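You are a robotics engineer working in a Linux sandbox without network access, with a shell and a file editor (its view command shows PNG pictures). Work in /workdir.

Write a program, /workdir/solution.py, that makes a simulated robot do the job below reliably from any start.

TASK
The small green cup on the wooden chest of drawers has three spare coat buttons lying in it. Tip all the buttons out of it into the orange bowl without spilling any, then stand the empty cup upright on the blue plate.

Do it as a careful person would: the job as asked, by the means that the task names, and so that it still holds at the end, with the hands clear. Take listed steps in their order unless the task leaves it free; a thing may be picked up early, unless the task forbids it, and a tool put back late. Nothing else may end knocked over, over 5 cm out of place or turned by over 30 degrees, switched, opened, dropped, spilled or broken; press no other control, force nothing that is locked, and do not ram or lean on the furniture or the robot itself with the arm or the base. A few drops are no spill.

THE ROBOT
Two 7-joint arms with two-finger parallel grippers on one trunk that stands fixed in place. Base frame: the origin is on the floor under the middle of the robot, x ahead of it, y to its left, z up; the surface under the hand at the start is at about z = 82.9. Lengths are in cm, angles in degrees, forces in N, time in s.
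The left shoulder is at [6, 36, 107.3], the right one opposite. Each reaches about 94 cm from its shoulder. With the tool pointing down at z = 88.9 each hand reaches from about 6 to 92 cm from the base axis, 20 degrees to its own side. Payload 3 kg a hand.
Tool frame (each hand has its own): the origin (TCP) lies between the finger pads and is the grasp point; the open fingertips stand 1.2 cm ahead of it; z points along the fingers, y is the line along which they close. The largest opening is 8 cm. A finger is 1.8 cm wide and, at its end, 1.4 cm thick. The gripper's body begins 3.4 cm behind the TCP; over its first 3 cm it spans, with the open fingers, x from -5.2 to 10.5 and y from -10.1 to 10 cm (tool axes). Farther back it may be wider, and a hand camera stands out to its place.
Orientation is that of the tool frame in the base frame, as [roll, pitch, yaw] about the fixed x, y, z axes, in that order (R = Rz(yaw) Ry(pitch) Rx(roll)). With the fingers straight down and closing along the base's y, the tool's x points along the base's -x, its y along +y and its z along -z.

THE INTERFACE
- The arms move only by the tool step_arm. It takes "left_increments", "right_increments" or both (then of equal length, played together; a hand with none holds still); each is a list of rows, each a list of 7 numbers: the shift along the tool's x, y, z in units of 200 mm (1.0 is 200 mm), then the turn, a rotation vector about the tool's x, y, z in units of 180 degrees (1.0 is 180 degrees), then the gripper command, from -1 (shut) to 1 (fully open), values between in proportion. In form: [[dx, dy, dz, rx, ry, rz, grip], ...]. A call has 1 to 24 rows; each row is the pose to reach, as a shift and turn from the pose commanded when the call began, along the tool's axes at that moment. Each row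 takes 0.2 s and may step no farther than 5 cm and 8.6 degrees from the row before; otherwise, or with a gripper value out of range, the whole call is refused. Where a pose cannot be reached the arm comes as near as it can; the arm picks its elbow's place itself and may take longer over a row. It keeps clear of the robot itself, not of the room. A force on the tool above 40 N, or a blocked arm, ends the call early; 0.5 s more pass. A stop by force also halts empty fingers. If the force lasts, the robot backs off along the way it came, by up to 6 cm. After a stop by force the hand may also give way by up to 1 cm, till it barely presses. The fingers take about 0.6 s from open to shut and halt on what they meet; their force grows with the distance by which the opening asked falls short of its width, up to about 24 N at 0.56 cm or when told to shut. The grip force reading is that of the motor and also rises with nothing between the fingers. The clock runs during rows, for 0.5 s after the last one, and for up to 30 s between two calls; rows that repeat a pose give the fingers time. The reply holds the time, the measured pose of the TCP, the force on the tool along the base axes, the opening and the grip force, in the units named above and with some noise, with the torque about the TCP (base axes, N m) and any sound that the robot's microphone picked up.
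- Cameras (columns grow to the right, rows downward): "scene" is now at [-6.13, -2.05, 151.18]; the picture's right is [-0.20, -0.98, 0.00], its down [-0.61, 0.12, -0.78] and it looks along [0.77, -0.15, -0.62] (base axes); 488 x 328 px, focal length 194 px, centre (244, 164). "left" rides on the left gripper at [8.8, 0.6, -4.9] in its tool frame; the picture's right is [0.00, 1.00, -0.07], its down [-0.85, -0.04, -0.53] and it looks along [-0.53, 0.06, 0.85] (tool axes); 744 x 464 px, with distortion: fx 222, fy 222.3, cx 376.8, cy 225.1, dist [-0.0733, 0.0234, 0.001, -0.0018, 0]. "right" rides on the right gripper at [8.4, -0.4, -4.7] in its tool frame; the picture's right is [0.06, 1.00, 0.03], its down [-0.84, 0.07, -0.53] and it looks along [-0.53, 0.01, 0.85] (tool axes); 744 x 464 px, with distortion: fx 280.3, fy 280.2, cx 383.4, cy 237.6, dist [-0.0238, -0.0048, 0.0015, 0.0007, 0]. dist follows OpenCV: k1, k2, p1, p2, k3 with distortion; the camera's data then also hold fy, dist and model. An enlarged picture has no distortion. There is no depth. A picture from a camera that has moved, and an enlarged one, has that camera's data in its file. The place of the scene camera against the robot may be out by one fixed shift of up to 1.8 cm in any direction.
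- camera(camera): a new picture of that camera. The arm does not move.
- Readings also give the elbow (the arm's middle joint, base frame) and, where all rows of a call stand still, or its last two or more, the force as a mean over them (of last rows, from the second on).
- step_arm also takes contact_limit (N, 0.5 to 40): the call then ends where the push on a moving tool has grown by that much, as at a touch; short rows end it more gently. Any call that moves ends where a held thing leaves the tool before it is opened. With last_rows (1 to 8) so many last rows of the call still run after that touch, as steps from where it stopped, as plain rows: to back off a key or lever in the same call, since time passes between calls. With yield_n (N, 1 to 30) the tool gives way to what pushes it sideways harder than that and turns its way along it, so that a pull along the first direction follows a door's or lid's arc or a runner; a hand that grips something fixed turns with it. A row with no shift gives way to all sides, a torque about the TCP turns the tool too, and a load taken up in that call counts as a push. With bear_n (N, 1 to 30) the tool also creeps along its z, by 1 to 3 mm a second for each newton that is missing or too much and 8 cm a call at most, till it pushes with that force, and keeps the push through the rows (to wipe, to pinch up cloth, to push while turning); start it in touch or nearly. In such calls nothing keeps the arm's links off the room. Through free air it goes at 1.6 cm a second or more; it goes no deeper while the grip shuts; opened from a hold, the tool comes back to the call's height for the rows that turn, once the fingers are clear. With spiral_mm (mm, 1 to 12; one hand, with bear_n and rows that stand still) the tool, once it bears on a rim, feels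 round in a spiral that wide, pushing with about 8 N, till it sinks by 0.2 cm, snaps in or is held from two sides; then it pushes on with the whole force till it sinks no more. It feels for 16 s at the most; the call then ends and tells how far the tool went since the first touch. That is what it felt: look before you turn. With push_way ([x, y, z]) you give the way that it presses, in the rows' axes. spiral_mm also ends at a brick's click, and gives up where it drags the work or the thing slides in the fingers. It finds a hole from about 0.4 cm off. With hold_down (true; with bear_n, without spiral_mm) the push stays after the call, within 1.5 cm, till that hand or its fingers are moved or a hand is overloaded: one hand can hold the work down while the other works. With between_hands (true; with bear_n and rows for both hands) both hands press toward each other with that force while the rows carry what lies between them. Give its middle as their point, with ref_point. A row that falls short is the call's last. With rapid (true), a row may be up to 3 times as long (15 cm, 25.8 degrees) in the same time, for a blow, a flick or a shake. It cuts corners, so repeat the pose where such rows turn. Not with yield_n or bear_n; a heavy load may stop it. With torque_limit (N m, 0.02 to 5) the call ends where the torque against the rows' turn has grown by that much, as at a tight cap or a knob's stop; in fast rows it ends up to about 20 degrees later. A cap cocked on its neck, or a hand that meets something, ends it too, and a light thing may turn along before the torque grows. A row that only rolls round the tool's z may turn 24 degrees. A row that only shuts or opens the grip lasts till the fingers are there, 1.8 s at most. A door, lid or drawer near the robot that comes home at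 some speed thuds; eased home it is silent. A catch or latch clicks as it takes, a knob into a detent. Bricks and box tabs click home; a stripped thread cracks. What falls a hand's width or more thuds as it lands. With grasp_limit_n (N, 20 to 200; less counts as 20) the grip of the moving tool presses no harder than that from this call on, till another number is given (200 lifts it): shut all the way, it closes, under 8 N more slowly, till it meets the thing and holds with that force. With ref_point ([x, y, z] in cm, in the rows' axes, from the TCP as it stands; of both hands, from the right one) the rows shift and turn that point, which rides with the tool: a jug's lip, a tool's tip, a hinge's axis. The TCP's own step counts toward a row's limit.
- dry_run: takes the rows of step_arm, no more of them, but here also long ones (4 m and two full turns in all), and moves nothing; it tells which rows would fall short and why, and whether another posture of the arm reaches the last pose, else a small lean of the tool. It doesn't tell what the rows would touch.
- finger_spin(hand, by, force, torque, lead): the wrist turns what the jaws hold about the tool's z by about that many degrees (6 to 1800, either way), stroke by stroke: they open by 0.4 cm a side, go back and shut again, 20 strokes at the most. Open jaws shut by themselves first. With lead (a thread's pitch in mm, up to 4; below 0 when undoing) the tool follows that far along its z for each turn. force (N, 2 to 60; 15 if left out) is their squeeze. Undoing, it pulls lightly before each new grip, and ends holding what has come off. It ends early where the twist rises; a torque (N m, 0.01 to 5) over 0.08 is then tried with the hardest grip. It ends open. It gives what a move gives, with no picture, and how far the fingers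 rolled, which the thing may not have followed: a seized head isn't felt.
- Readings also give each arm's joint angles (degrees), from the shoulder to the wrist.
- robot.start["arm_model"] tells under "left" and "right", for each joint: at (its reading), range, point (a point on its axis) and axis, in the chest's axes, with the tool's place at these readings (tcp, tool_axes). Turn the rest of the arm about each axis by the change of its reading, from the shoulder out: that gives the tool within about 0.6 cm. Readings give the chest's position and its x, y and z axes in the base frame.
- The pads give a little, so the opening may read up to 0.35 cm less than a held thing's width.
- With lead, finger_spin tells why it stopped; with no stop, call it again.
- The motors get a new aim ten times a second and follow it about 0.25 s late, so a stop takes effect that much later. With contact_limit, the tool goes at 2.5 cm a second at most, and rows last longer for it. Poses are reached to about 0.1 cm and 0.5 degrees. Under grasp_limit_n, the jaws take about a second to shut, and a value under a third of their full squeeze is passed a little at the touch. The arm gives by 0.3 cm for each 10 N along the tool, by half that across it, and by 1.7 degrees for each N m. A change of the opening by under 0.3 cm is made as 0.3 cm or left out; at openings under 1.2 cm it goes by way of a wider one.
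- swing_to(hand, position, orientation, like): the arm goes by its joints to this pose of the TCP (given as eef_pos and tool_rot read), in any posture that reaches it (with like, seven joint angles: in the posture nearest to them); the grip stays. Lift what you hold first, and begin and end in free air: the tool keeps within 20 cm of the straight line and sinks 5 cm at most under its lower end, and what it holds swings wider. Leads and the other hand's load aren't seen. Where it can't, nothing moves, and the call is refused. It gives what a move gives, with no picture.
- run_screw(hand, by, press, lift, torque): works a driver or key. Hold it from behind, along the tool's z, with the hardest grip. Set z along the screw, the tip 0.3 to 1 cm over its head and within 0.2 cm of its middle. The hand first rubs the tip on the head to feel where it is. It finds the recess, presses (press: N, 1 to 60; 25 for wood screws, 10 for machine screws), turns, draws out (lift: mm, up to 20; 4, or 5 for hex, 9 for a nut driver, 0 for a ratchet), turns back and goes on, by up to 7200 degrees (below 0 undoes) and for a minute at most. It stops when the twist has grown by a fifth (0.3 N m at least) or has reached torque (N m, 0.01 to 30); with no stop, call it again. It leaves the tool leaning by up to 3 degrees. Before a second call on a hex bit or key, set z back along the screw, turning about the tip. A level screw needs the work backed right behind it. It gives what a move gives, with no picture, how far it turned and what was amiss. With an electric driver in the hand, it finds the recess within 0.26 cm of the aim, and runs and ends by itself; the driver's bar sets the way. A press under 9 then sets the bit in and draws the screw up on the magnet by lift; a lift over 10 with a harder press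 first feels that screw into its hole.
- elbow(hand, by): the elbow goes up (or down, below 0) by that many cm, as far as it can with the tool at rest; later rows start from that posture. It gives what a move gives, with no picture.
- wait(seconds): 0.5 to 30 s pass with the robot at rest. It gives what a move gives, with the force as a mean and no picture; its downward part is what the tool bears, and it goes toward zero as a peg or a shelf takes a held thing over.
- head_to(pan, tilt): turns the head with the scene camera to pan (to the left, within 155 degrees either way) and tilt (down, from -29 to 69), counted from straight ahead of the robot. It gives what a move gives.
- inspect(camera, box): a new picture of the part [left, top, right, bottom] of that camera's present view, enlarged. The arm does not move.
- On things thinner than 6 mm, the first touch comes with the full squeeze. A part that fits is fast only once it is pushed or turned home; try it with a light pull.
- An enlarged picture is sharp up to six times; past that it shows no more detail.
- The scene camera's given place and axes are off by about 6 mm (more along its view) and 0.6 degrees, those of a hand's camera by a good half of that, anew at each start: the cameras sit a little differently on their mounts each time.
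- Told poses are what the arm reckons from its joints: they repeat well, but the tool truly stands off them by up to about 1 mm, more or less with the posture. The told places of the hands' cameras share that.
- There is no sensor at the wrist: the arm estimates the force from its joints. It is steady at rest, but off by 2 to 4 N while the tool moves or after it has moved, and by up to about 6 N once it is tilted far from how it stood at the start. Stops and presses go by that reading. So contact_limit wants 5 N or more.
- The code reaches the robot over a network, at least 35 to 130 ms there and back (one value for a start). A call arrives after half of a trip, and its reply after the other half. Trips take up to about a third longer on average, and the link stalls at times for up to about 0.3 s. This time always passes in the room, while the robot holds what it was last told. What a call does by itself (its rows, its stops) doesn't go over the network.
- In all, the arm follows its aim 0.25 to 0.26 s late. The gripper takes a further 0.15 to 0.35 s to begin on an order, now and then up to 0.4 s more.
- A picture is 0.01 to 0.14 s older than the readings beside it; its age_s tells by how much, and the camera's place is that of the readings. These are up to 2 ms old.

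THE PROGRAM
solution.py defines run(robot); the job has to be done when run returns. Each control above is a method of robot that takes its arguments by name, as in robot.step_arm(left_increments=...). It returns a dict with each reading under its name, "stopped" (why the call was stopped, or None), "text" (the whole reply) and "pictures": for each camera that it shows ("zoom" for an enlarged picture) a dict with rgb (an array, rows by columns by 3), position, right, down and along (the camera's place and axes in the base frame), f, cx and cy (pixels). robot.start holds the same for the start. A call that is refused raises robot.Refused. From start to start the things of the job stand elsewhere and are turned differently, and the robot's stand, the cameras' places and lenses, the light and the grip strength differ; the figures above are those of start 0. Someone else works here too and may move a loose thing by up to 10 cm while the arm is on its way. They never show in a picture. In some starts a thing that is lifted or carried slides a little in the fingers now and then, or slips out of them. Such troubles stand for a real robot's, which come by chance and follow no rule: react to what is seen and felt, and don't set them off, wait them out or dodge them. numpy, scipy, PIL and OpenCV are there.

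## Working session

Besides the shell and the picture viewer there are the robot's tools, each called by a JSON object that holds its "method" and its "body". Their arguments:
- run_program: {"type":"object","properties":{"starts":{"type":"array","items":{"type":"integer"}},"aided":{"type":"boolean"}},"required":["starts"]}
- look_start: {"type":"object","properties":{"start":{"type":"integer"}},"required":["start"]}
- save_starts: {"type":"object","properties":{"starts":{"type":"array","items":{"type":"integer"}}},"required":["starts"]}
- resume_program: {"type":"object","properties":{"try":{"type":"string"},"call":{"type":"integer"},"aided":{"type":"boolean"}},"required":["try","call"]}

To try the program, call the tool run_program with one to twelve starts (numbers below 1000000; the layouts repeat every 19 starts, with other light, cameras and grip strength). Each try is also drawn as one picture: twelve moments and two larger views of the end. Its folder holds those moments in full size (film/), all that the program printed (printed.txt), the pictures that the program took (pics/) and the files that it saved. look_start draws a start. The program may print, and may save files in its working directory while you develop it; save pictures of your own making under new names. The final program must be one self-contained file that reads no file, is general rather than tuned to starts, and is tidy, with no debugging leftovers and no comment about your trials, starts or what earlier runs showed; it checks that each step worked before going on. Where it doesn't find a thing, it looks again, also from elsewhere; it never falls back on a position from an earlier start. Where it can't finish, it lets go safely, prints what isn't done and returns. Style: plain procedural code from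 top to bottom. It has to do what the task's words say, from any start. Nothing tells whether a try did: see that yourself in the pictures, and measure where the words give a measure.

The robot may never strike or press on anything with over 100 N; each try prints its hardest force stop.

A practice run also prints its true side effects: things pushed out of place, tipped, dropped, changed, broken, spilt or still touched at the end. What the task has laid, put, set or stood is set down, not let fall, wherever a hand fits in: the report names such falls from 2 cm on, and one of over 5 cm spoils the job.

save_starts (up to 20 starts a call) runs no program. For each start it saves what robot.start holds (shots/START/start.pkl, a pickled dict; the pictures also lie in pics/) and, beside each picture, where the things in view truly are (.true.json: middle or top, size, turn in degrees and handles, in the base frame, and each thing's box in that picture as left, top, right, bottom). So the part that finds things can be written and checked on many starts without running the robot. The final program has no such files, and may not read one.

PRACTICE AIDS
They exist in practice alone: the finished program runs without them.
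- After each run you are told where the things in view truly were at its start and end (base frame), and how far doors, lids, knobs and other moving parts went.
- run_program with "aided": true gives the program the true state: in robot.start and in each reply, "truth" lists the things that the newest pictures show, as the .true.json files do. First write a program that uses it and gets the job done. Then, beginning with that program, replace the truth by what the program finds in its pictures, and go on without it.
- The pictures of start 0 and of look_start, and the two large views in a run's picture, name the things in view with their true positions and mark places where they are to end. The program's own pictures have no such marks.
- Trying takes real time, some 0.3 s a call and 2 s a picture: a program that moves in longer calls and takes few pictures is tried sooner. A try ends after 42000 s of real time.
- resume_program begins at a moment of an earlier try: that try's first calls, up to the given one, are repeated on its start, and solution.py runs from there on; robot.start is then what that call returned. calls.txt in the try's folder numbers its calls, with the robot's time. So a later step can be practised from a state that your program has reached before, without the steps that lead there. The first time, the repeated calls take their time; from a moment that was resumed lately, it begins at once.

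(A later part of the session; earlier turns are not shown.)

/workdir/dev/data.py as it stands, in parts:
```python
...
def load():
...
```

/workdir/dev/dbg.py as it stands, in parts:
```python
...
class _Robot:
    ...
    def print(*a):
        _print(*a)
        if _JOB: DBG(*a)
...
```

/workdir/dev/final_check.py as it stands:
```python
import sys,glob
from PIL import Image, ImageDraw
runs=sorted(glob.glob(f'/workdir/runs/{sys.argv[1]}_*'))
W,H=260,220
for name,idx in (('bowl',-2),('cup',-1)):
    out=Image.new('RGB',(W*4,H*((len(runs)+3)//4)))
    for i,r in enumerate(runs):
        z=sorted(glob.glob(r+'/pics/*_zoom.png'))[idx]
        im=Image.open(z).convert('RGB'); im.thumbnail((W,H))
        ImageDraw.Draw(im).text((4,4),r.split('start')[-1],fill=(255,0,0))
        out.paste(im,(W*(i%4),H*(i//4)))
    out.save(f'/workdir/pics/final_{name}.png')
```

```bash
cd /workdir && sed -n 860,1263p solution.py
```

```text
def now(job, hand):
    return tool_pose(job["readings"], hand)


def hold_of(job, hand):
    return job["hold"] if job["holder"] == hand else None


def take_readings(job, reply):
    """Keep a move's reply, make sure that a held cup is still there, and tell why the move was stopped."""
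    job["readings"], hand = reply, job["holder"]
    if hand and abs(reply[hand + "_width"] - 2 * job["scale"] * ROUGH_SIZE["cup"][0]) > 0.8:
        job["holder"] = None
        raise RuntimeError("the cup is not between the fingers")
    return reply["stopped"]


def step_along(job, hand, path, **options):
    """Move the tool through a path, one row for each pose; returns why it was stopped, or None."""
    shifts, turns = compose(inverse(now(job, hand)), path)
    grip = np.full(len(shifts), SHUT if job["holder"] == hand else OPEN)
    rows = np.c_[shifts / 20, Rotation.from_matrix(turns).as_rotvec() / np.pi, grip]
    return take_readings(job, job["robot"].step_arm(**{hand + "_increments": rows.tolist()}, **options))


def glide(job, hand, goal, step, **options):
    """A short straight move in rows of that many cm."""
    count = int(np.clip(norm(goal[0] - now(job, hand)[0]) / step, 3, 23)) + 2
    return step_along(job, hand, part(line(now(job, hand), goal, count), np.s_[1:]), **options)


def set_fingers(job, hand, holder):
    job["holder"] = holder
    glide(job, hand, now(job, hand), 1.0)


def creep(job, hand, joints):
    """Feel along the way of a swing that the robot's own planner won't make."""
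    start = posture(job[hand], now(job, hand))["joints"]
    steps = np.linspace(start, joints, int(abs(joints - start).sum() / 2.8) + 2)[1:]
    for first in range(0, len(steps), 24):
        stopped = step_along(job, hand, pose_at(job[hand], steps[first:first + 24]), contact_limit=15)
        if stopped:
            return stopped
    return None


def swing(job, hand, joints):
    """Go to a posture by the joints; returns what kept the arm from it, or None."""
    place, rotation = pose_at(job[hand], joints)
    angles = Rotation.from_matrix(rotation).as_euler("xyz", degrees=True)
    try:
        stopped = take_readings(job, job["robot"].swing_to(hand=hand, position=place.tolist(),
                                                           orientation=angles.tolist(), like=joints.tolist()))
    except job["robot"].Refused:
        stopped = creep(job, hand, joints)
    return stopped or ("the arm fell short of its aim" if norm(now(job, hand)[0] - place) > 1.5 else None)


def one_swing_will_do(arm, joints):
    """Whether turning all joints evenly from the first posture to the last keeps the hand on the path."""
    chord = joints[-1] - joints[0]
    shares = np.clip((joints - joints[0]) @ chord / max(chord @ chord, 1e-9), 0, 1)
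    path, swung = pose_at(arm, joints), pose_at(arm, joints[0] + shares[:, None] * chord)
    errors = norm(swung[0] - path[0], axis=1) + 7 * norm(swung[1] - path[1], axis=(1, 2))
    return errors.max() < 1.0 and abs(chord).max() < 100


def follow(job, hand, paths):
    """Follow the paths in as few swings as will do; if the arm is stopped, it goes back the way it came."""
    joints = np.concatenate([posture(job[hand], path)["joints"] for path in paths])
    while len(joints) > 1:
        count = next(n for n in range(len(joints), 1, -1) if n == 2 or one_swing_will_do(job[hand], joints[:n]))
        hindrance = swing(job, hand, joints[count - 1])
        if hindrance:
            job["knocks"] += 1
            swing(job, hand, joints[0])
            raise RuntimeError(hindrance)
        joints = joints[count - 1:]


def go_to(job, hand, goal):
    cost, paths = find_route(job, hand, now(job, hand), goal, hold_of(job, hand))
    if cost >= 100:
        raise RuntimeError("there is no clear way for the arm")
    follow(job, hand, paths)


def park(job, hand):
    if norm(now(job, hand)[0] - rest_pose(job, hand)[0]) > 4:
        go_to(job, hand, rest_pose(job, hand))


def look_from_above(job, hand, name, height):
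    park(job, OTHER[hand])
    hold = hold_of(job, hand)
    paths = choose(job, hand, now(job, hand), *viewpoints(job, hand, job[name], height, hold), hold)[2]
    if paths is not None:
        follow(job, hand, paths)
    return take(job, hand)


# ---------------------------------------------------------------- looking the job over

def stands_on_plate(job):
    return not job["side"] and norm((job["cup"] - job["plate"])[:2]) < 3.0


def find_things(job):
    """Rough places of cup, bowl and plate; while one is missing, the head and hands look from elsewhere."""
    for pan in (None, 0, -35, 35):
        if pan is not None:
            take_readings(job, job["robot"].head_to(pan=pan, tilt=40))
            for hand, side in INWARD.items():
                place = spin(UP, pan / 3, np.array([42.0, -24.0 * side, 0.0])) + (job["top"] + 44) * UP
                follow(job, hand, [line(now(job, hand), (place, leaning(pan, 0.0)), 2)])
        pictures = [take(job, camera) for camera in ("left", "right", "scene")]
        found = {name: locate(pictures, name, np.array([70.0, 0.0, job["top"]]), 90) for name in ROUGH_SIZE}
        missing = [name for name, place in found.items() if place is None]
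        if not missing:
            job.update(found)
            job["cup"][2] += PLATE_FLOOR * stands_on_plate(job)
            return pictures
    raise RuntimeError("not found: " + ", ".join(missing))


def cup_views(job, pictures, tolerance, least_share):
    """The pictures that show the cup about where and how it is known to rest, each with the cup's outline."""
    sightings = [(picture, *find_cup(picture, job["cup"], 13, job["handle"], job["side"])) for picture in pictures]
    return [(picture, slopes) for picture, share, place, slopes, _ in sightings
            if share > least_share and norm(place - job["cup"]) < tolerance]


def measure_cup(job, views):
    """Refine the cup's place and handle with more views, and with them the height of the top."""
    if not views:
        raise RuntimeError("the cup does not show where it was seen before")
    job["cup views"] += views
    place, job["handle"], job["scale"] = fit_cup(job["cup views"], job["cup"], job["handle"], job["side"])
    job["top"] += place[2] - job["cup"][2]
    job["bowl"][2] = job["plate"][2] = job["top"]
    job["cup"] = place
    if not job["side"]:
        job["handle"] = find_handle([picture for picture, _ in job["cup views"]], place)


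def examine_cup(job, overhead, others):
    """Tell from above whether the cup stands or lies, and measure it."""
    picture = enlarge(job, overhead, job["cup"] + 3 * UP, 10)
    if find_cup(picture, job["cup"], 13)[0] < 0.75:
        job["cup"], job["handle"], job["side"] = find_lying_cup(picture, job["cup"])
        job["cup views"] = cup_views(job, others, 4.0, 0.6)
    measure_cup(job, cup_views(job, [picture], 2.5, 0.7))


def count_arrivals(job, picture):
    """Count the buttons in a picture of the bowl from above."""
    share, place = find_dish(picture, "bowl", job["bowl"], 12)
    bowl = place if share > 0.7 else job["bowl"]
    job["buttons"] = max(job["buttons"], count_buttons(enlarge(job, picture, bowl + UP, 6), bowl))


def survey(job):
    """Find the three things, look at each from above and map the top."""
    job.update({"views": [], "cup views": [], "handle": 0.0, "side": 0})
    *pictures, scene = find_things(job)
    measure_cup(job, cup_views(job, pictures, 4.0, 0.4))
    map_room(job, pictures)
    for name in ("plate", "bowl", "cup"):
        picture = look_from_above(job, "left" if job[name][1] > 0 else "right", name, 42 - 5 * job["misses"])
        if name == "cup":
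            examine_cup(job, picture, pictures)
        else:
            share, place = find_dish(picture, name, job[name], 14)
            if share < 0.5 or norm(place - job[name]) > 4.0:
                raise RuntimeError(f"the {name} is no longer where it was")
            job[name] = place
            job["cup views"] += cup_views(job, [picture], 3.0, 0.5)
        if name == "bowl" and job["poured"]:
            count_arrivals(job, picture)
        map_room(job, [picture])
    job["scene error"] = np.median([sight(scene, name, job[name], 6)[1] - job[name] for name in ROUGH_SIZE], axis=0)


def seems_moved(job, hand, name):
    """Look past the working arm: does wood show where the dish should be, or the dish elsewhere?"""
    radius, height = ROUGH_SIZE[name]
    for camera, foot in ((OTHER[hand], job[name]), ("scene", job[name] + job["scene error"])):
        picture = take(job, camera)
        bare = shows(picture, picture["red"] > 0.2, foot + circle(radius - 2) + height * UP).mean()
        share, place = find_dish(picture, name, foot, 14)
        if bare > 0.13 or (share > 0.6 and norm(place - foot) > 2.1):
            return True
    return False


def find_again(job, hand, name):
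    """Find a dish anew while the cup is in the hand; True if it has indeed been moved."""
    pictures = [look_from_above(job, hand, name, 34), take(job, OTHER[hand]), take(job, "scene")]
    before, place = job[name], locate(pictures, name, job[name], 15)
    if place is None:
        raise RuntimeError(f"the {name} is not in view")
    job[name] = place
    return norm(place - before) > 1.5


def check_unmoved(job, earlier, later):
    """Two close pictures by one camera must show the resting cup at the same place."""
    rings = cup_rings(job["scale"])
    share, shift = cup_shift(earlier, resting_pose(job), rings, 0.4)
    if cup_shift(later, resting_pose(job), rings + shift, 0.15)[0] < 0.7 * share:
        raise RuntimeError("the cup no longer shows under the hand")


def update_hold(job, hand):
    """Look at the cup in the fingers and correct the hold; False if the cup no longer sits as it was taken."""
    cup = compose(now(job, hand), inverse(job["first hold"]))
    share, shift = cup_shift(take(job, hand), cup, job["held rings"], np.array([0.25, 0.25, 1.0]))
    job["hold"] = raised(job["first hold"], max(-shift[2], 0))
    return shift[2] > -0.7 and share > 0.55 * job["held share"]


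def check_hold(job, hand):
    if not update_hold(job, hand):
        raise RuntimeError("the cup has slid in the fingers")


# ---------------------------------------------------------------- handling the cup

def pick_up(job, hand, hold):
    park(job, OTHER[hand])
    go_to(job, hand, raised(compose(resting_pose(job), hold), HOVER))
    picture = take(job, hand)
    measure_cup(job, cup_views(job, [picture], 2.0, 0.4))
    map_room(job, [])
    grasp = compose(resting_pose(job), hold)
    glide(job, hand, raised(grasp, 4.8), 1.0)
    check_unmoved(job, picture, take(job, hand))
    glide(job, hand, grasp, 0.35, contact_limit=8)
    if norm(now(job, hand)[0] - grasp[0]) > 0.8:
        raise RuntimeError("the hand touched something on its way down to the cup")
    job["hold"] = job["first hold"] = hold
    set_fingers(job, hand, holder=hand)
    rings = cup_rings(job["scale"])
    job["held share"], shift = cup_shift(take(job, hand), compose(now(job, hand), inverse(hold)), rings, 0.4)
    job["held rings"] = rings + shift
    glide(job, hand, raised(now(job, hand), LIFT), 0.5)
    check_hold(job, hand)


def bring_over_bowl(job, hand, final_tilt):
    """Carry the cup over the bowl and tip it to the brink; returns the whole path of the tipping."""
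    unsure = True
    for _ in range(4):
        _, path, route = choose_pour(job, hand, job["hold"], now(job, hand), final_tilt)
        if route is None:
            break
        follow(job, hand, route)
        check_hold(job, hand)
        if not (unsure and seems_moved(job, hand, "bowl")):
            to_brink = part(path, tilt_of(path, job["hold"]) < BRINK)
            follow(job, hand, [to_brink])
            if not (unsure and seems_moved(job, hand, "bowl")):
                return path
            follow(job, hand, [part(to_brink, np.s_[::-1])])
        unsure = find_again(job, hand, "bowl")
    return None


def pour(job, hand):
    """Tip the cup step by step and count what has arrived; if a button is missing, tip it farther."""
    for final_tilt in TILTS:
        path = bring_over_bowl(job, hand, final_tilt)
        if path is None:
            break
        tilts = tilt_of(path, job["hold"])
        for step in np.flatnonzero(tilts >= BRINK):
            follow(job, hand, [part(path, [step - 1, step])])
        take_readings(job, job["robot"].wait(seconds=1.0))
        job["poured"] = True
        follow(job, hand, [part(part(path, tilts > 45), np.s_[::-1])])
        count_arrivals(job, look_from_above(job, hand, "bowl", 25))
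        if job["buttons"] >= BUTTONS:
            break


def bring_to_stand(job, hand, stands, costs):
    _, route = choose_stand(job, hand, job["hold"], now(job, hand), stands, costs)
    if route is not None:
        follow(job, hand, route)
    return route is not None


def bring_over_plate(job, hand):
    unsure = True
    for _ in range(4):
        if not bring_to_stand(job, hand, *plate_stands(job)):
            break
        if not (unsure and seems_moved(job, hand, "plate")):
            return True
        unsure = find_again(job, hand, "plate")
    return False


def height_of_cup(job, hand):
    return compose(now(job, hand), inverse(job["hold"]))[0][2] - job["top"]


def set_down(job, hand):
    """Lower the cup until it is felt to stand, then open the fingers."""
    if tilt_of(now(job, hand), job["hold"]) > 8:
        raise RuntimeError("the cup is not upright, so it cannot be let go here")
    update_hold(job, hand)
    landing = raised(now(job, hand), -height_of_cup(job, hand))
    if height_of_cup(job, hand) > 2.5:
        glide(job, hand, raised(landing, 2.2), 0.5, contact_limit=10)
    touched = glide(job, hand, raised(landing, -1.8), 0.2, contact_limit=6)
    if not touched:
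        raise RuntimeError("the cup found no support")
    job["cup"], axes = compose(now(job, hand), inverse(job["hold"]))
    job["handle"], job["side"] = yaw_of(axes[:, 0]), 0
    set_fingers(job, hand, holder=None)


def handle_cup(job):
    """Take the cup once and do as much of the job as that grasp allows."""
    hand, hold, direct = plan_pick(job)
    job["tried"][hand].append(hold[1])
    pick_up(job, hand, hold)
    if direct and not job["poured"]:
        pour(job, hand)
    if not (direct and job["poured"] and bring_over_plate(job, hand)):
        if not bring_to_stand(job, hand, *handover_stands(job)):
            raise RuntimeError("there is no spot from which to go on with the cup")
        job["handovers"] += 1
    set_down(job, hand)
    job["tried"][hand].pop()


# ---------------------------------------------------------------- the job

def attempt(step, job):
    try:
        step(job)
    except (RuntimeError, ValueError, job["robot"].Refused) as trouble:
        print("Trouble:", trouble)
        return False
    return True


def carry_back(job):
    """Bring the held cup over the place it was taken from, or else over a free spot."""
    hand = job["holder"]
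    if norm(compose(now(job, hand), inverse(job["hold"]))[0] - job["cup"]) > LIFT + 1:
        if not bring_to_stand(job, hand, (job["cup"][None], turned(job["handle"])[None]), np.zeros(1)):
            bring_to_stand(job, hand, *free_stands(job))


def withdraw(job):
    """Put the cup down if it is still held, and draw both hands back."""
    if job["holder"]:
        attempt(carry_back, job)
    if job["holder"]:
        set_down(job, job["holder"])
    for hand in INWARD:
        if job["readings"][hand + "_width"] < 7:
            set_fingers(job, hand, holder=None)
        if job["room"]:
            depth = job["cup"][2] + ROUGH_SIZE["cup"][1] + 5 - now(job, hand)[0][2]
            if depth > 1:
                glide(job, hand, raised(now(job, hand), depth), 1.2)
            park(job, hand)


def report(job, placed):
    if not job["poured"]:
        print("Not done: the buttons have not been tipped into the bowl.")
    elif job["buttons"] < BUTTONS:
        print(f"Not sure: the cup was tipped out, but only {job['buttons']} of {BUTTONS} buttons",
              "can be told apart in the bowl.")
    else:
        print(f"Done: all {BUTTONS} buttons lie in the bowl.")
    print("Done: the cup stands upright on the plate." if placed else "Not done: standing the cup on the plate.")
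    if job["holder"]:
        print("Not done: letting go of the cup, which would fall here.")


def run(robot):
    """Look the things over, take the cup once, draw back; again, until a look shows that the job is done."""
    job = {"robot": robot, "readings": robot.start, "top": ROUGH_TOP, "room": None, "holder": None,
           "poured": False, "buttons": 0, "handovers": 0, "knocks": 0, "misses": 0, "dead ends": 0,
           "tried": {hand: [] for hand in INWARD}}
    job.update({hand: read_arm(robot.start, hand) for hand in INWARD})
    job["white"] = {camera: white_of(picture) for camera, picture in robot.start["pictures"].items()}
    for rounds_left in range(ROUNDS, -1, -1):
        surveyed = attempt(survey, job)
        job["misses"] = 0 if surveyed else job["misses"] + 1
        placed = surveyed and job["poured"] and stands_on_plate(job)
        if surveyed and rounds_left and not placed:
            attempt(handle_cup, job)
        withdrawn = attempt(withdraw, job) or (job["knocks"] < 2 and attempt(withdraw, job))
        if placed or not withdrawn or job["knocks"] >= 2 or job["misses"] >= 3 or job["dead ends"] >= 4:
            break
    report(job, placed)
```

```bash
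cd /workdir && cp solution.py /tmp/solution_v5.py && rm -rf /tmp/src_v5 && cp -r src /tmp/src_v5 && md5sum solution.py
```

```text
1d812861583d85f41205beb943406f6b  solution.py
```

{"method": "run_program", "body": {"starts": [10000,10001,10002,10003,10004,10005,10006,10007,10008,10009]}}

```text
start 10000: the program ran to its end; ended at 120 s after 88 calls; force stops 0; side effects: none; picture: runs/047_start10000/film.png
truly, at the start (base frame, cm): cup middle [81.6, 7.0, 86.4], turned 22.0 degrees; muesli bowl middle [62.4, -23.1, 86.2], turned 170.0 degrees; side plate middle [86.7, -30.0, 84.2], turned -51.0 degrees; hall table lamp middle [83.5, -64.5, 115.6], turned 178.0 degrees
truly, at the end (base frame, cm): cup middle [88.2, -30.9, 86.9], turned 0.0 degrees; muesli bowl middle [62.4, -23.1, 86.2], turned 170.0 degrees; coat button middle [63.1, -25.4, 83.9], turned -61.0 degrees; coat button middle [60.5, -21.8, 83.9], turned -164.0 degrees; coat button middle [62.8, -20.9, 83.9], turned 72.0 degrees; side plate middle [86.7, -30.0, 84.2], turned -51.0 degrees; earphone case middle [67.4, 25.8, 85.2], turned -163.0 degrees
truly, parts that move: top left pine drawer slides from 0 (shut) to 314 (open) mm: 0 at the start, 0 to 0 on the way, 0 at the end; top right pine drawer slides from 0 (shut) to 314 (open) mm: 0 at the start, 0 to 0 on the way, 0 at the end
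Done: all 3 buttons lie in the bowl.
Done: the cup stands upright on the plate.

start 10001: the program ran to its end; ended at 167 s after 112 calls; force stops 0; side effects: none; picture: runs/047_start10001/film.png
truly, at the start (base frame, cm): cup middle [76.8, 28.2, 86.0], turned -101.0 degrees; muesli bowl middle [67.4, 3.2, 85.8], turned -168.0 degrees; side plate middle [81.1, -17.7, 83.8], turned -99.0 degrees; hand cream bottle middle [74.1, 39.9, 87.6], turned -169.0 degrees; earphone case middle [65.8, 43.5, 83.7], turned -159.0 degrees
truly, at the end (base frame, cm): cup middle [82.2, -18.7, 86.5], turned -32.0 degrees; muesli bowl middle [67.4, 3.2, 85.8], turned -168.0 degrees; coat button middle [67.6, 0.9, 83.6], turned -123.0 degrees; coat button middle [65.1, 2.9, 83.6], turned 134.0 degrees; coat button middle [66.1, 5.3, 83.6], turned 137.0 degrees; side plate middle [81.1, -17.7, 83.8], turned -99.0 degrees; earphone case middle [65.8, 43.5, 83.7], turned -159.0 degrees
truly, parts that move: top left pine drawer slides from 0 (shut) to 314 (open) mm: 0 at the start, 0 to 0 on the way, 0 at the end; top right pine drawer slides from 0 (shut) to 314 (open) mm: 0 at the start, 0 to 0 on the way, 0 at the end
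Done: all 3 buttons lie in the bowl.
Done: the cup stands upright on the plate.

start 10002: the program ran to its end; ended at 164 s after 107 calls; force stops 0; side effects: none; picture: runs/047_start10002/film.png
truly, at the start (base frame, cm): cup middle [79.0, 19.9, 84.8], turned -173.0 degrees; muesli bowl middle [64.2, 8.2, 84.6], turned -159.0 degrees; side plate middle [85.3, -19.3, 82.7], turned -92.0 degrees; hand cream bottle middle [69.9, 27.3, 86.6], turned -160.0 degrees; earphone case middle [63.3, 41.6, 82.5], turned 1.0 degrees
truly, at the end (base frame, cm): cup middle [86.7, -18.6, 85.3], turned 3.0 degrees; muesli bowl middle [64.2, 8.2, 84.6], turned -159.0 degrees; coat button middle [63.0, 7.2, 82.4], turned -175.0 degrees; coat button middle [63.5, 10.4, 82.4], turned 101.0 degrees; coat button middle [65.2, 8.3, 82.4], turned -112.0 degrees; side plate middle [85.3, -19.3, 82.7], turned -92.0 degrees; earphone case middle [63.3, 41.6, 82.5], turned 1.0 degrees; hand cream bottle middle [69.9, 27.3, 86.6], turned -160.0 degrees
truly, parts that move: top left pine drawer slides from 0 (shut) to 314 (open) mm: 0 at the start, 0 to 0 on the way, 0 at the end; top right pine drawer slides from 0 (shut) to 314 (open) mm: 0 at the start, 0 to 0 on the way, 0 at the end
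Done: all 3 buttons lie in the bowl.
Done: the cup stands upright on the plate.

start 10003: the program ran to its end; ended at 148 s after 106 calls; force stops 0; side effects: none; picture: runs/047_start10003/film.png
truly, at the start (base frame, cm): cup middle [90.5, 22.1, 86.4], turned -38.0 degrees; muesli bowl middle [63.1, 16.2, 86.2], turned 40.0 degrees; side plate middle [69.3, -11.3, 84.3], turned 89.0 degrees; earphone case middle [59.7, 37.4, 85.3], turned -160.0 degrees; hand cream bottle middle [70.8, 41.6, 88.6], turned -152.0 degrees
truly, at the end (base frame, cm): cup middle [70.2, -12.2, 86.9], turned -88.0 degrees; muesli bowl middle [63.1, 16.2, 86.2], turned 40.0 degrees; coat button middle [63.0, 15.8, 84.0], turned 141.0 degrees; coat button middle [61.4, 14.5, 84.3], turned -87.0 degrees; coat button middle [60.6, 16.5, 84.4], turned -150.0 degrees; side plate middle [69.3, -11.3, 84.3], turned 89.0 degrees; earphone case middle [59.7, 37.4, 85.3], turned -160.0 degrees; hand cream bottle middle [70.8, 41.6, 88.6], turned -152.0 degrees
truly, parts that move: top left pine drawer slides from 0 (shut) to 314 (open) mm: 0 at the start, 0 to 0 on the way, 0 at the end; top right pine drawer slides from 0 (shut) to 314 (open) mm: 0 at the start, 0 to 0 on the way, 0 at the end
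Done: all 3 buttons lie in the bowl.
Done: the cup stands upright on the plate.

start 10004: the program ran to its end; ended at 110 s after 81 calls; force stops 0; side effects: none; picture: runs/047_start10004/film.png
truly, at the start (base frame, cm): cup middle [73.0, 17.3, 86.4], turned -128.0 degrees; muesli bowl middle [61.5, 0.3, 86.2], turned -128.0 degrees; side plate middle [78.0, -23.9, 84.3], turned 96.0 degrees; hand cream bottle middle [67.0, 25.2, 88.2], turned -174.0 degrees; earphone case middle [65.7, 35.9, 86.6], turned 127.0 degrees
truly, at the end (base frame, cm): cup middle [76.5, -25.8, 86.9], turned -134.0 degrees; muesli bowl middle [61.5, 0.3, 86.2], turned -128.0 degrees; coat button middle [59.2, 1.0, 84.0], turned -52.0 degrees; coat button middle [62.2, -1.5, 84.0], turned -106.0 degrees; coat button middle [61.5, 2.2, 84.0], turned -127.0 degrees; side plate middle [78.0, -23.9, 84.3], turned 96.0 degrees; earphone case middle [65.7, 35.9, 86.6], turned 127.0 degrees; hand cream bottle middle [67.0, 25.2, 88.2], turned -174.0 degrees
truly, parts that move: top left pine drawer slides from 0 (shut) to 314 (open) mm: 0 at the start, 0 to 0 on the way, 0 at the end; top right pine drawer slides from 0 (shut) to 314 (open) mm: 57 at the start, 57 to 57 on the way, 57 at the end
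Done: all 3 buttons lie in the bowl.
Done: the cup stands upright on the plate.

start 10005: the program ran to its end; ended at 244 s after 161 calls; force stops 0; side effects: none; picture: runs/047_start10005/film.png
truly, at the start (base frame, cm): cup middle [69.0, 14.9, 85.4], turned 79.0 degrees; muesli bowl middle [92.7, -3.9, 85.2], turned -40.0 degrees; side plate middle [70.6, -30.2, 83.3], turned -45.0 degrees
truly, at the end (base frame, cm): cup middle [70.0, -29.5, 85.9], turned 74.0 degrees; muesli bowl middle [92.7, -3.9, 85.2], turned -40.0 degrees; side plate middle [70.6, -30.2, 83.3], turned -45.0 degrees
truly, parts that move: top left pine drawer slides from 0 (shut) to 314 (open) mm: 0 at the start, 0 to 0 on the way, 0 at the end; top right pine drawer slides from 0 (shut) to 314 (open) mm: 0 at the start, 0 to 0 on the way, 0 at the end
Trouble: the cup has slid in the fingers
Trouble: the cup has slid in the fingers
Trouble: the cup is not between the fingers
Done: all 3 buttons lie in the bowl.
Done: the cup stands upright on the plate.

start 10006: the program ran to its end; ended at 167 s after 111 calls; force stops 0; side effects: none; picture: runs/047_start10006/film.png
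truly, at the start (base frame, cm): cup middle [75.9, 4.2, 85.3], turned 106.0 degrees; muesli bowl middle [91.6, -17.1, 85.1], turned 174.0 degrees; coat button middle [76.5, 2.4, 83.9], turned 86.0 degrees; side plate middle [61.8, -24.7, 83.1], turned 81.0 degrees; hand cream bottle middle [75.6, 18.8, 87.2], turned 120.0 degrees; hall table lamp middle [74.4, -64.4, 114.6], turned -164.0 degrees; earphone case middle [68.1, 29.1, 83.0], turned 110.0 degrees
truly, at the end (base frame, cm): cup middle [60.6, -24.6, 85.8], turned -82.0 degrees; muesli bowl middle [91.6, -17.1, 85.1], turned 174.0 degrees; side plate middle [61.8, -24.7, 83.1], turned 81.0 degrees; hall table lamp middle [74.4, -64.4, 114.6], turned -164.0 degrees
truly, parts that move: top left pine drawer slides from 0 (shut) to 314 (open) mm: 0 at the start, 0 to 0 on the way, 0 at the end; top right pine drawer slides from 0 (shut) to 314 (open) mm: 0 at the start, 0 to 0 on the way, 0 at the end
Trouble: the cup is not between the fingers
Done: all 3 buttons lie in the bowl.
Done: the cup stands upright on the plate.

start 10007: the program ran to its end; ended at 158 s after 109 calls; force stops 1, the hardest at 40 N; side effects: none; picture: runs/047_start10007/film.png
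truly, at the start (base frame, cm): cup middle [81.0, 31.7, 85.5], turned -34.0 degrees; muesli bowl middle [70.7, 3.3, 85.3], turned 138.0 degrees; side plate middle [84.2, -18.2, 83.4], turned -154.0 degrees; hand cream bottle middle [62.6, 31.9, 87.0], turned 132.0 degrees
truly, at the end (base frame, cm): cup middle [85.7, -19.3, 86.0], turned -47.0 degrees; muesli bowl middle [70.7, 3.3, 85.3], turned 138.0 degrees; coat button middle [69.7, 4.6, 83.1], turned -34.0 degrees; coat button middle [71.1, 0.8, 83.1], turned -136.0 degrees; coat button middle [68.9, 1.9, 83.1], turned -149.0 degrees; side plate middle [84.2, -18.2, 83.4], turned -154.0 degrees; hand cream bottle middle [62.6, 31.9, 87.0], turned 132.0 degrees; earphone case middle [60.9, 39.5, 83.2], turned 160.0 degrees
truly, parts that move: top left pine drawer slides from 0 (shut) to 314 (open) mm: 0 at the start, 0 to 0 on the way, 0 at the end; top right pine drawer slides from 0 (shut) to 314 (open) mm: 0 at the start, 0 to 0 on the way, 0 at the end
Done: all 3 buttons lie in the bowl.
Done: the cup stands upright on the plate.

start 10008: the program ran to its end; ended at 108 s after 73 calls; force stops 0; side effects: none; picture: runs/047_start10008/film.png
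truly, at the start (base frame, cm): cup middle [68.4, 16.4, 85.0], turned 80.0 degrees; muesli bowl middle [87.6, -5.6, 84.8], turned -130.0 degrees; coat button middle [68.0, 14.6, 83.6], turned 60.0 degrees; side plate middle [70.1, -22.6, 82.8], turned -162.0 degrees; hand cream bottle middle [81.1, 24.0, 86.5], turned 151.0 degrees; earphone case middle [70.4, 33.4, 83.7], turned 141.0 degrees
truly, at the end (base frame, cm): cup middle [70.2, -21.6, 85.5], turned 105.0 degrees; muesli bowl middle [87.6, -5.6, 84.8], turned -130.0 degrees; coat button middle [88.0, -5.2, 82.6], turned 169.0 degrees; coat button middle [85.7, -6.8, 82.6], turned -138.0 degrees; side plate middle [70.1, -22.6, 82.8], turned -162.0 degrees
truly, parts that move: top left pine drawer slides from 0 (shut) to 314 (open) mm: 39.1 at the start, 39.1 to 39.1 on the way, 39.1 at the end; top right pine drawer slides from 0 (shut) to 314 (open) mm: 0 at the start, 0 to 0 on the way, 0 at the end
Done: all 3 buttons lie in the bowl.
Done: the cup stands upright on the plate.

start 10009: the program ran to its end; ended at 180 s after 129 calls; force stops 0; side effects: none; picture: runs/047_start10009/film.png
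truly, at the start (base frame, cm): cup middle [81.2, 19.5, 85.5], turned 20.0 degrees; muesli bowl middle [77.8, 6.0, 85.3], turned -180.0 degrees; side plate middle [89.6, -20.0, 83.4], turned 42.0 degrees
truly, at the end (base frame, cm): cup middle [89.5, -18.4, 86.0], turned 98.0 degrees; muesli bowl middle [77.8, 6.0, 85.3], turned -180.0 degrees; coat button middle [74.2, 6.7, 83.8], turned 124.0 degrees; coat button middle [78.6, 6.5, 83.1], turned 15.0 degrees; coat button middle [76.3, 7.3, 83.1], turned 109.0 degrees; side plate middle [89.6, -20.0, 83.4], turned 42.0 degrees
truly, parts that move: top left pine drawer slides from 0 (shut) to 314 (open) mm: 0 at the start, 0 to 0 on the way, 0 at the end; top right pine drawer slides from 0 (shut) to 314 (open) mm: 0 at the start, 0 to 0 on the way, 0 at the end
Done: all 3 buttons lie in the bowl.
Done: the cup stands upright on the plate.
```

```bash
cd /workdir && python dev/final_check.py 047; cat runs/047_start10007/calls.txt | cut -c1-220 | head -120
```

```text
1 0.1 s camera
2 0.3 s camera
3 0.4 s camera
4 6.7 s swing_to
5 9.9 s swing_to
6 11.4 s swing_to
7 11.6 s camera
8 14.4 s swing_to
9 16.9 s swing_to
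10 17.0 s camera
11 19.6 s swing_to
12 19.7 s camera
13 19.9 s inspect
14 25.9 s swing_to
15 28.1 s swing_to
16 29.7 s swing_to
17 30.7 s swing_to
18 32.5 s swing_to
19 32.6 s camera
20 34.6 s step_arm
21 34.7 s camera
22 38.3 s step_arm
23 40.2 s step_arm
24 40.3 s camera
25 42.0 s step_arm
26 42.3 s camera
27 43.8 s swing_to
28 45.2 s swing_to
29 45.4 s camera
30 45.6 s camera
31 45.8 s camera
32 47.8 s swing_to
33 49.4 s swing_to
34 50.8 s swing_to
35 52.0 s swing_to
36 52.1 s camera
37 52.2 s camera
38 53.2 s swing_to
39 54.1 s swing_to
40 55.2 s swing_to
41 56.1 s swing_to
42 57.1 s swing_to
43 58.1 s swing_to
44 59.0 s swing_to
45 60.0 s swing_to
46 61.6 s wait
47 62.9 s swing_to
48 64.3 s swing_to
49 65.7 s swing_to
50 66.9 s swing_to
51 68.4 s swing_to
52 69.6 s swing_to
53 69.7 s camera
54 69.9 s inspect
55 71.6 s swing_to
56 73.1 s swing_to
57 73.2 s camera
58 74.8 s step_arm
59 78.4 s step_arm
60 80.2 s step_arm
61 81.9 s step_arm
62 85.1 s swing_to
63 85.2 s camera
64 85.3 s camera
65 85.5 s camera
66 92.0 s swing_to
67 92.1 s camera
68 95.0 s swing_to
69 98.2 s swing_to
70 98.3 s camera
71 98.7 s inspect
72 102.0 s swing_to
73 104.1 s swing_to
74 104.2 s camera
75 104.4 s inspect
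76 108.2 s swing_to
77 108.3 s camera
78 110.8 s step_arm
79 110.9 s camera
80 114.8 s step_arm
81 116.6 s step_arm
82 116.8 s camera
83 118.5 s step_arm
84 118.6 s camera
85 119.8 s swing_to
86 121.8 s swing_to
87 122.7 s swing_to
88 122.8 s camera
89 123.0 s camera
90 123.1 s camera
91 124.9 s step_arm
92 128.0 s step_arm
93 129.8 s step_arm
94 131.6 s step_arm
95 134.8 s swing_to
96 134.9 s camera
97 135.1 s camera
98 135.2 s camera
99 141.9 s swing_to
100 142.1 s camera
101 145.0 s swing_to
102 147.3 s swing_to
103 147.4 s camera
104 147.8 s inspect
105 150.6 s swing_to
106 153.4 s swing_to
107 153.5 s camera
108 153.6 s inspect
109 157.5 s swing_to
```

View /workdir/runs/047_start10007/film.png

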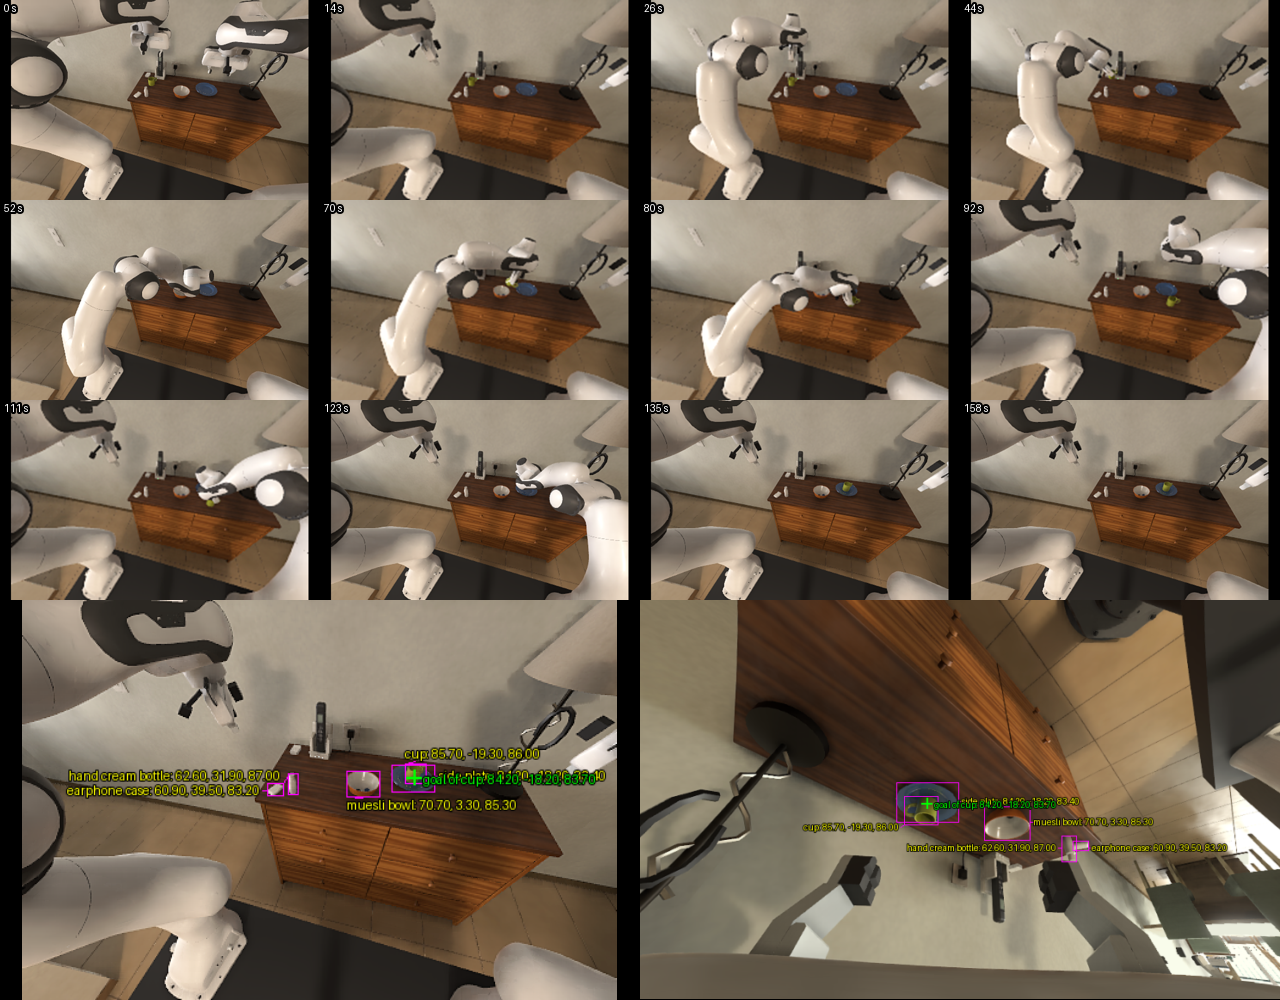

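```bash
cd /workdir && ls runs/047_start10007 runs/047_start10007/film; ls runs/047_start10007/pics | tr '\n' ' '; cat runs/047_start10007/printed.txt; cat build.sh; grep -n "def DBG" -A30 src/*.py dev/*.py | head -90
```

```text
runs/047_start10007:
calls.txt
film
film.png
pics
printed.txt
solution.py

runs/047_start10007/film:
00_0s.png
01_14s.png
02_26s.png
03_44s.png
04_52s.png
05_70s.png
06_80s.png
07_92s.png
08_111s.png
09_123s.png
10_135s.png
11_158s.png
000_left.json 000_left.png 000_right.json 000_right.png 000_scene.json 000_scene.png 001_left.json 001_left.png 002_right.json 002_right.png 003_scene.json 003_scene.png 008_right.json 008_right.png 012_left.json 012_left.png 015_left.json 015_left.png 016_zoom.json 016_zoom.png 024_left.json 024_left.png 026_left.json 026_left.png 030_left.json 030_left.png 032_left.json 032_left.png 036_left.json 036_left.png 037_right.json 037_right.png 038_scene.json 038_scene.png 044_right.json 044_right.png 045_scene.json 045_scene.png 064_left.json 064_left.png 065_zoom.json 065_zoom.png 068_left.json 068_left.png 076_left.json 076_left.png 077_right.json 077_right.png 079_scene.json 079_scene.png 082_right.json 082_right.png 086_left.json 086_left.png 087_zoom.json 087_zoom.png 091_right.json 091_right.png 092_zoom.json 092_zoom.png 094_right.json 094_right.png 097_right.json 097_right.png 101_right.json 101_right.png 103_right.json 103_right.png 107_left.json 107_left.png 109_scene.json 109_scene.png 110_right.json 110_right.png 117_left.json 117_left.png 118_right.json 118_right.png 119_scene.json 119_scene.png 121_right.json 121_right.png 125_left.json 125_left.png 126_zoom.json 126_zoom.png 130_right.json 130_right.png 131_zoom.json 131_zoom.png Done: all 3 buttons lie in the bowl.
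Done: the cup stands upright on the plate.
#!/bin/bash
cd /workdir
if [ "$1" = final ]; then cat src/*.py | grep -vE '^\s*(DBG|NOTE|TRUTH)\(' > solution.py; else cat src/*.py dev/dbg.py > solution.py; fi
python -m py_compile solution.py && wc -l solution.py
dev/dbg.py:8:def DBG(*a):
dev/dbg.py-9-    s=' '.join(str(round(float(x),2) if isinstance(x,(float,np.floating)) else x) for x in a)
dev/dbg.py-10-    if _JOB: _LOG.append(s)
dev/dbg.py-11-    else: print(s)
dev/dbg.py-12-def NOTE(job):
dev/dbg.py-13-    hand=__import__('sys')._getframe(2).f_locals.get('hand','right')
dev/dbg.py-14-    r=job['readings']; t=r['text']; heard=[l for l in t.splitlines() if 'heard' in l]
dev/dbg.py-15-    q=np.array(r[hand+'_joint angles']); m=posture(job[hand],now(job,hand))['joints']
dev/dbg.py-16-    DBG('      t',r['time'],hand[0],np.array(r[hand+'_eef_pos']),'w',r[hand+'_width'],r[hand+'_grasp_force'],'F',np.array(r[hand+'_wrist_force']),'q',q.round().astype(int),'dq',abs(q-m).max().round(),r['stopped'] or '',*heard)
dev/dbg.py-17-def TRUTH(job,what):
dev/dbg.py-18-    if not _T: DBG('  est',what,*[job[k] for k in ROUGH_SIZE],job['handle'],job['scale']); return
dev/dbg.py-19-    c=_T['cup']
dev/dbg.py-20-    if job.get('side'):
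dev/dbg.py-21-        foot,ax=compose(now(job,job['holder']),inverse(job['hold'])) if what=='held' else resting_pose(job)
dev/dbg.py-22-        DBG('FAKE lying',what,foot+ax@[1.95,0,3.25]-c['centre'],'handle',job['handle'],c['yaw'],'side',job['side'],'tilt',np.degrees(np.arccos(ax[2,2])),c['tilt']); return
dev/dbg.py-23-    if what=='held':
dev/dbg.py-24-        foot,ax=compose(now(job,job['holder']),inverse(job['hold']))
dev/dbg.py-25-        DBG('  err held',foot+ax@[1.95,0,3.25]-c['centre'],'hold',job['hold'][0],'lean',np.degrees(np.arctan2(-job['hold'][1][2,0],-job['hold'][1][2,2]))); return
dev/dbg.py-26-    cup=np.array([*(np.array(c['centre'])-1.95*heading(np.array(c['yaw'])))[:2],c['foot_top_z'][0]])
dev/dbg.py-27-    DBG('  err',what,'cup',job['cup']-cup,(job['handle']-c['yaw']+180)%360-180,job['scale'],'bowl',(job['bowl']-_T['muesli bowl']['centre'])[:2],'plate',(job['plate']-_T['side plate']['centre'])[:2])
dev/dbg.py-28-class _Robot:
dev/dbg.py-29-    def __init__(s,r): s.r=r
dev/dbg.py-30-    def __getattr__(s,k):
dev/dbg.py-31-        v=getattr(s.r,k)
dev/dbg.py-32-        if k not in('camera','inspect'): return v
dev/dbg.py-33-        def f(**kw):
dev/dbg.py-34-            import sys
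dev/dbg.py-35-            r=v(**kw); fr=sys._getframe(1); names=[]
dev/dbg.py-36-            while fr and len(names)<5: names.append(fr.f_code.co_name); fr=fr.f_back
dev/dbg.py-37-            job=sys._getframe(1).f_locals.get('job')
dev/dbg.py-38-            for t in r.get('truth') or []: _T[t['name']]=t
```

View /workdir/pics/final_bowl.png

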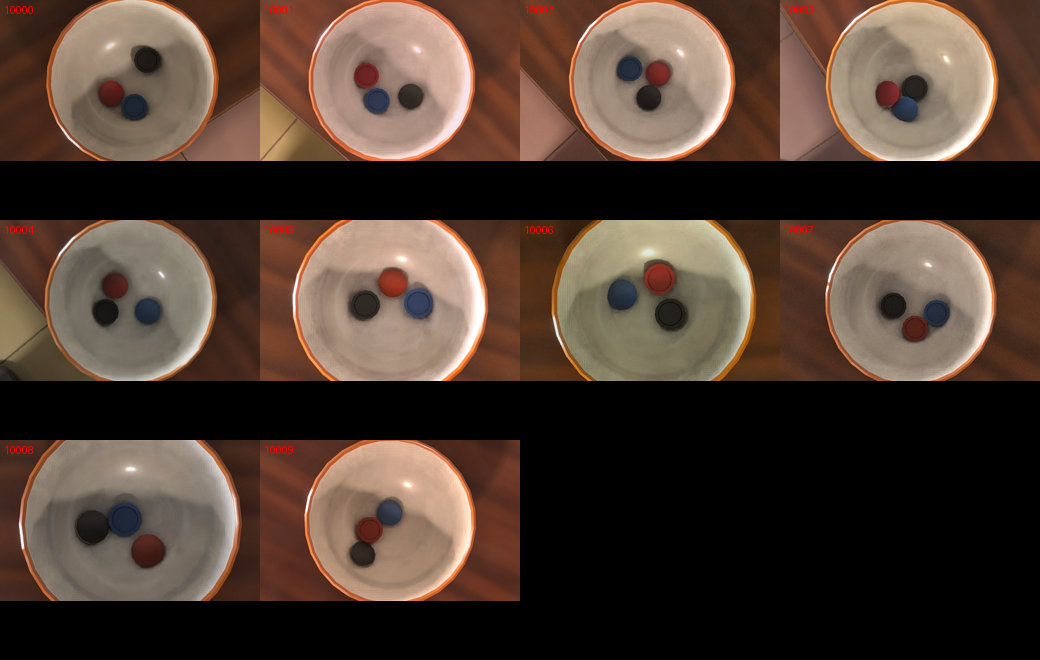

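View /workdir/pics/final_cup.png

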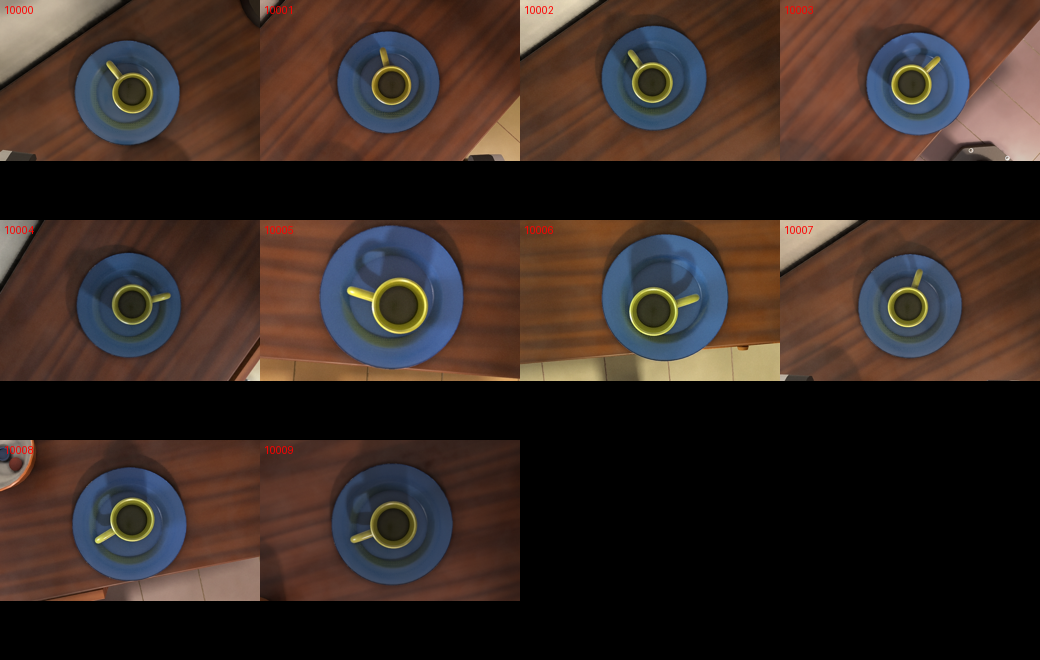

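```bash
cd /workdir && cat > solution.py <<'EOF'
def run(robot):
    print(robot.start["text"])
EOF
python - <<'EOF'
from PIL import Image
import json
ims=[Image.open(f'/workdir/runs/047_start10007/pics/{n}.png') for n in ('094_right','097_right')]
f=Image.open('/workdir/runs/047_start10007/film/08_111s.png'); print(f.size)
W=Image.new('RGB',(1488,464+656))
W.paste(ims[0],(0,0));W.paste(ims[1],(744,0));W.paste(f.resize((976,656)),(0,464));W.save('/workdir/pics/a.png')
for n in ('094_right','097_right'): print(json.load(open(f'/workdir/runs/047_start10007/pics/{n}.json')))
EOF
```

```text
(640, 400)
{'position': [67.8, -24.81, 101.92], 'right': [-0.9449, -0.3249, -0.0423], 'down': [-0.3266, 0.9441, 0.0458], 'along': [0.025, 0.0571, -0.998], 'f': 255.0, 'cx': 370.8, 'cy': 243.4, 'fy': 255.0, 'dist': [-0.0712, 0.0236, -0.0003, -0.0004, 0], 'model': 'radial', 'age_s': 0.131}
{'position': [67.78, -25.38, 100.18], 'right': [-0.9447, -0.324, -0.0509], 'down': [-0.3266, 0.9436, 0.0537], 'along': [0.0306, 0.0674, -0.9973], 'f': 255.0, 'cx': 370.8, 'cy': 243.4, 'fy': 255.0, 'dist': [-0.0712, 0.0236, -0.0003, -0.0004, 0], 'model': 'radial', 'age_s': 0.121}
```

{"method": "resume_program", "body": {"try": "047_start10007", "call": 78}}

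```text
start 10007: the program ran to its end; ended at 111 s after 0 calls; force stops 0; side effects: none; picture: runs/048_start10007/film.png
truly, at the start (base frame, cm): cup middle [81.0, 31.7, 85.5], turned -34.0 degrees; muesli bowl middle [70.7, 3.3, 85.3], turned 138.0 degrees; side plate middle [84.2, -18.2, 83.4], turned -154.0 degrees; hand cream bottle middle [62.6, 31.9, 87.0], turned 132.0 degrees
truly, at the end (base frame, cm): cup middle [67.4, -23.1, 85.5], turned -75.0 degrees; muesli bowl middle [70.7, 3.3, 85.3], turned 138.0 degrees; side plate middle [84.2, -18.2, 83.4], turned -154.0 degrees; top right pine drawer middle [70.9, -37.5, 64.5], slid to 0.0 (shut 0.0, open 31.4); hand cream bottle middle [62.6, 31.9, 87.0], turned 132.0 degrees; earphone case middle [60.9, 39.5, 83.2], turned 160.0 degrees; hall table lamp middle [89.6, -55.9, 114.8], turned 154.0 degrees
truly, parts that move: top left pine drawer slides from 0 (shut) to 314 (open) mm: 0 at the start, 0 to 0 on the way, 0 at the end; top right pine drawer slides from 0 (shut) to 314 (open) mm: 0 at the start, 0 to 0 on the way, 0 at the end
time: 110.8
left_eef_pos: [45.99, 39.98, 121.81]
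left_tool_rot: [-179.8, 14.9, 123.6]
left_wrist_force: [-1.1, 0.6, -1.5]
left_ft_torque: [-0.03, 0.02, 0.06]
left_width: 8.01
left_grasp_force: 0.0
left_joint angles: [-10.3, -32.3, -1.4, 130.5, 13.5, 76.6, -70.5]
left_elbow: [-3.78, 34.4, 138.41]
right_eef_pos: [66.81, -21.34, 91.31]
right_tool_rot: [-179.6, -34.7, -72.3]
right_wrist_force: [1.4, 0.3, 2.0]
right_ft_torque: [0.18, 0.24, -0.09]
right_width: 8.01
right_grasp_force: 0.0
right_joint angles: [21.6, 26.8, -0.3, 107.6, -42.9, 56.4, -58.6]
right_elbow: [26.11, -28.11, 131.8]
right joints allow a turn about the tool's z of: [240.0, -150.0]
chest position: [-0.01, -0.0, 107.31]
chest axes: [[1.0, 0.0, 0.0001], [0.0, 1.0, 0.0], [-0.0001, 0.0, 1.0]]
head pan, tilt: [15.0, 44.6]
```

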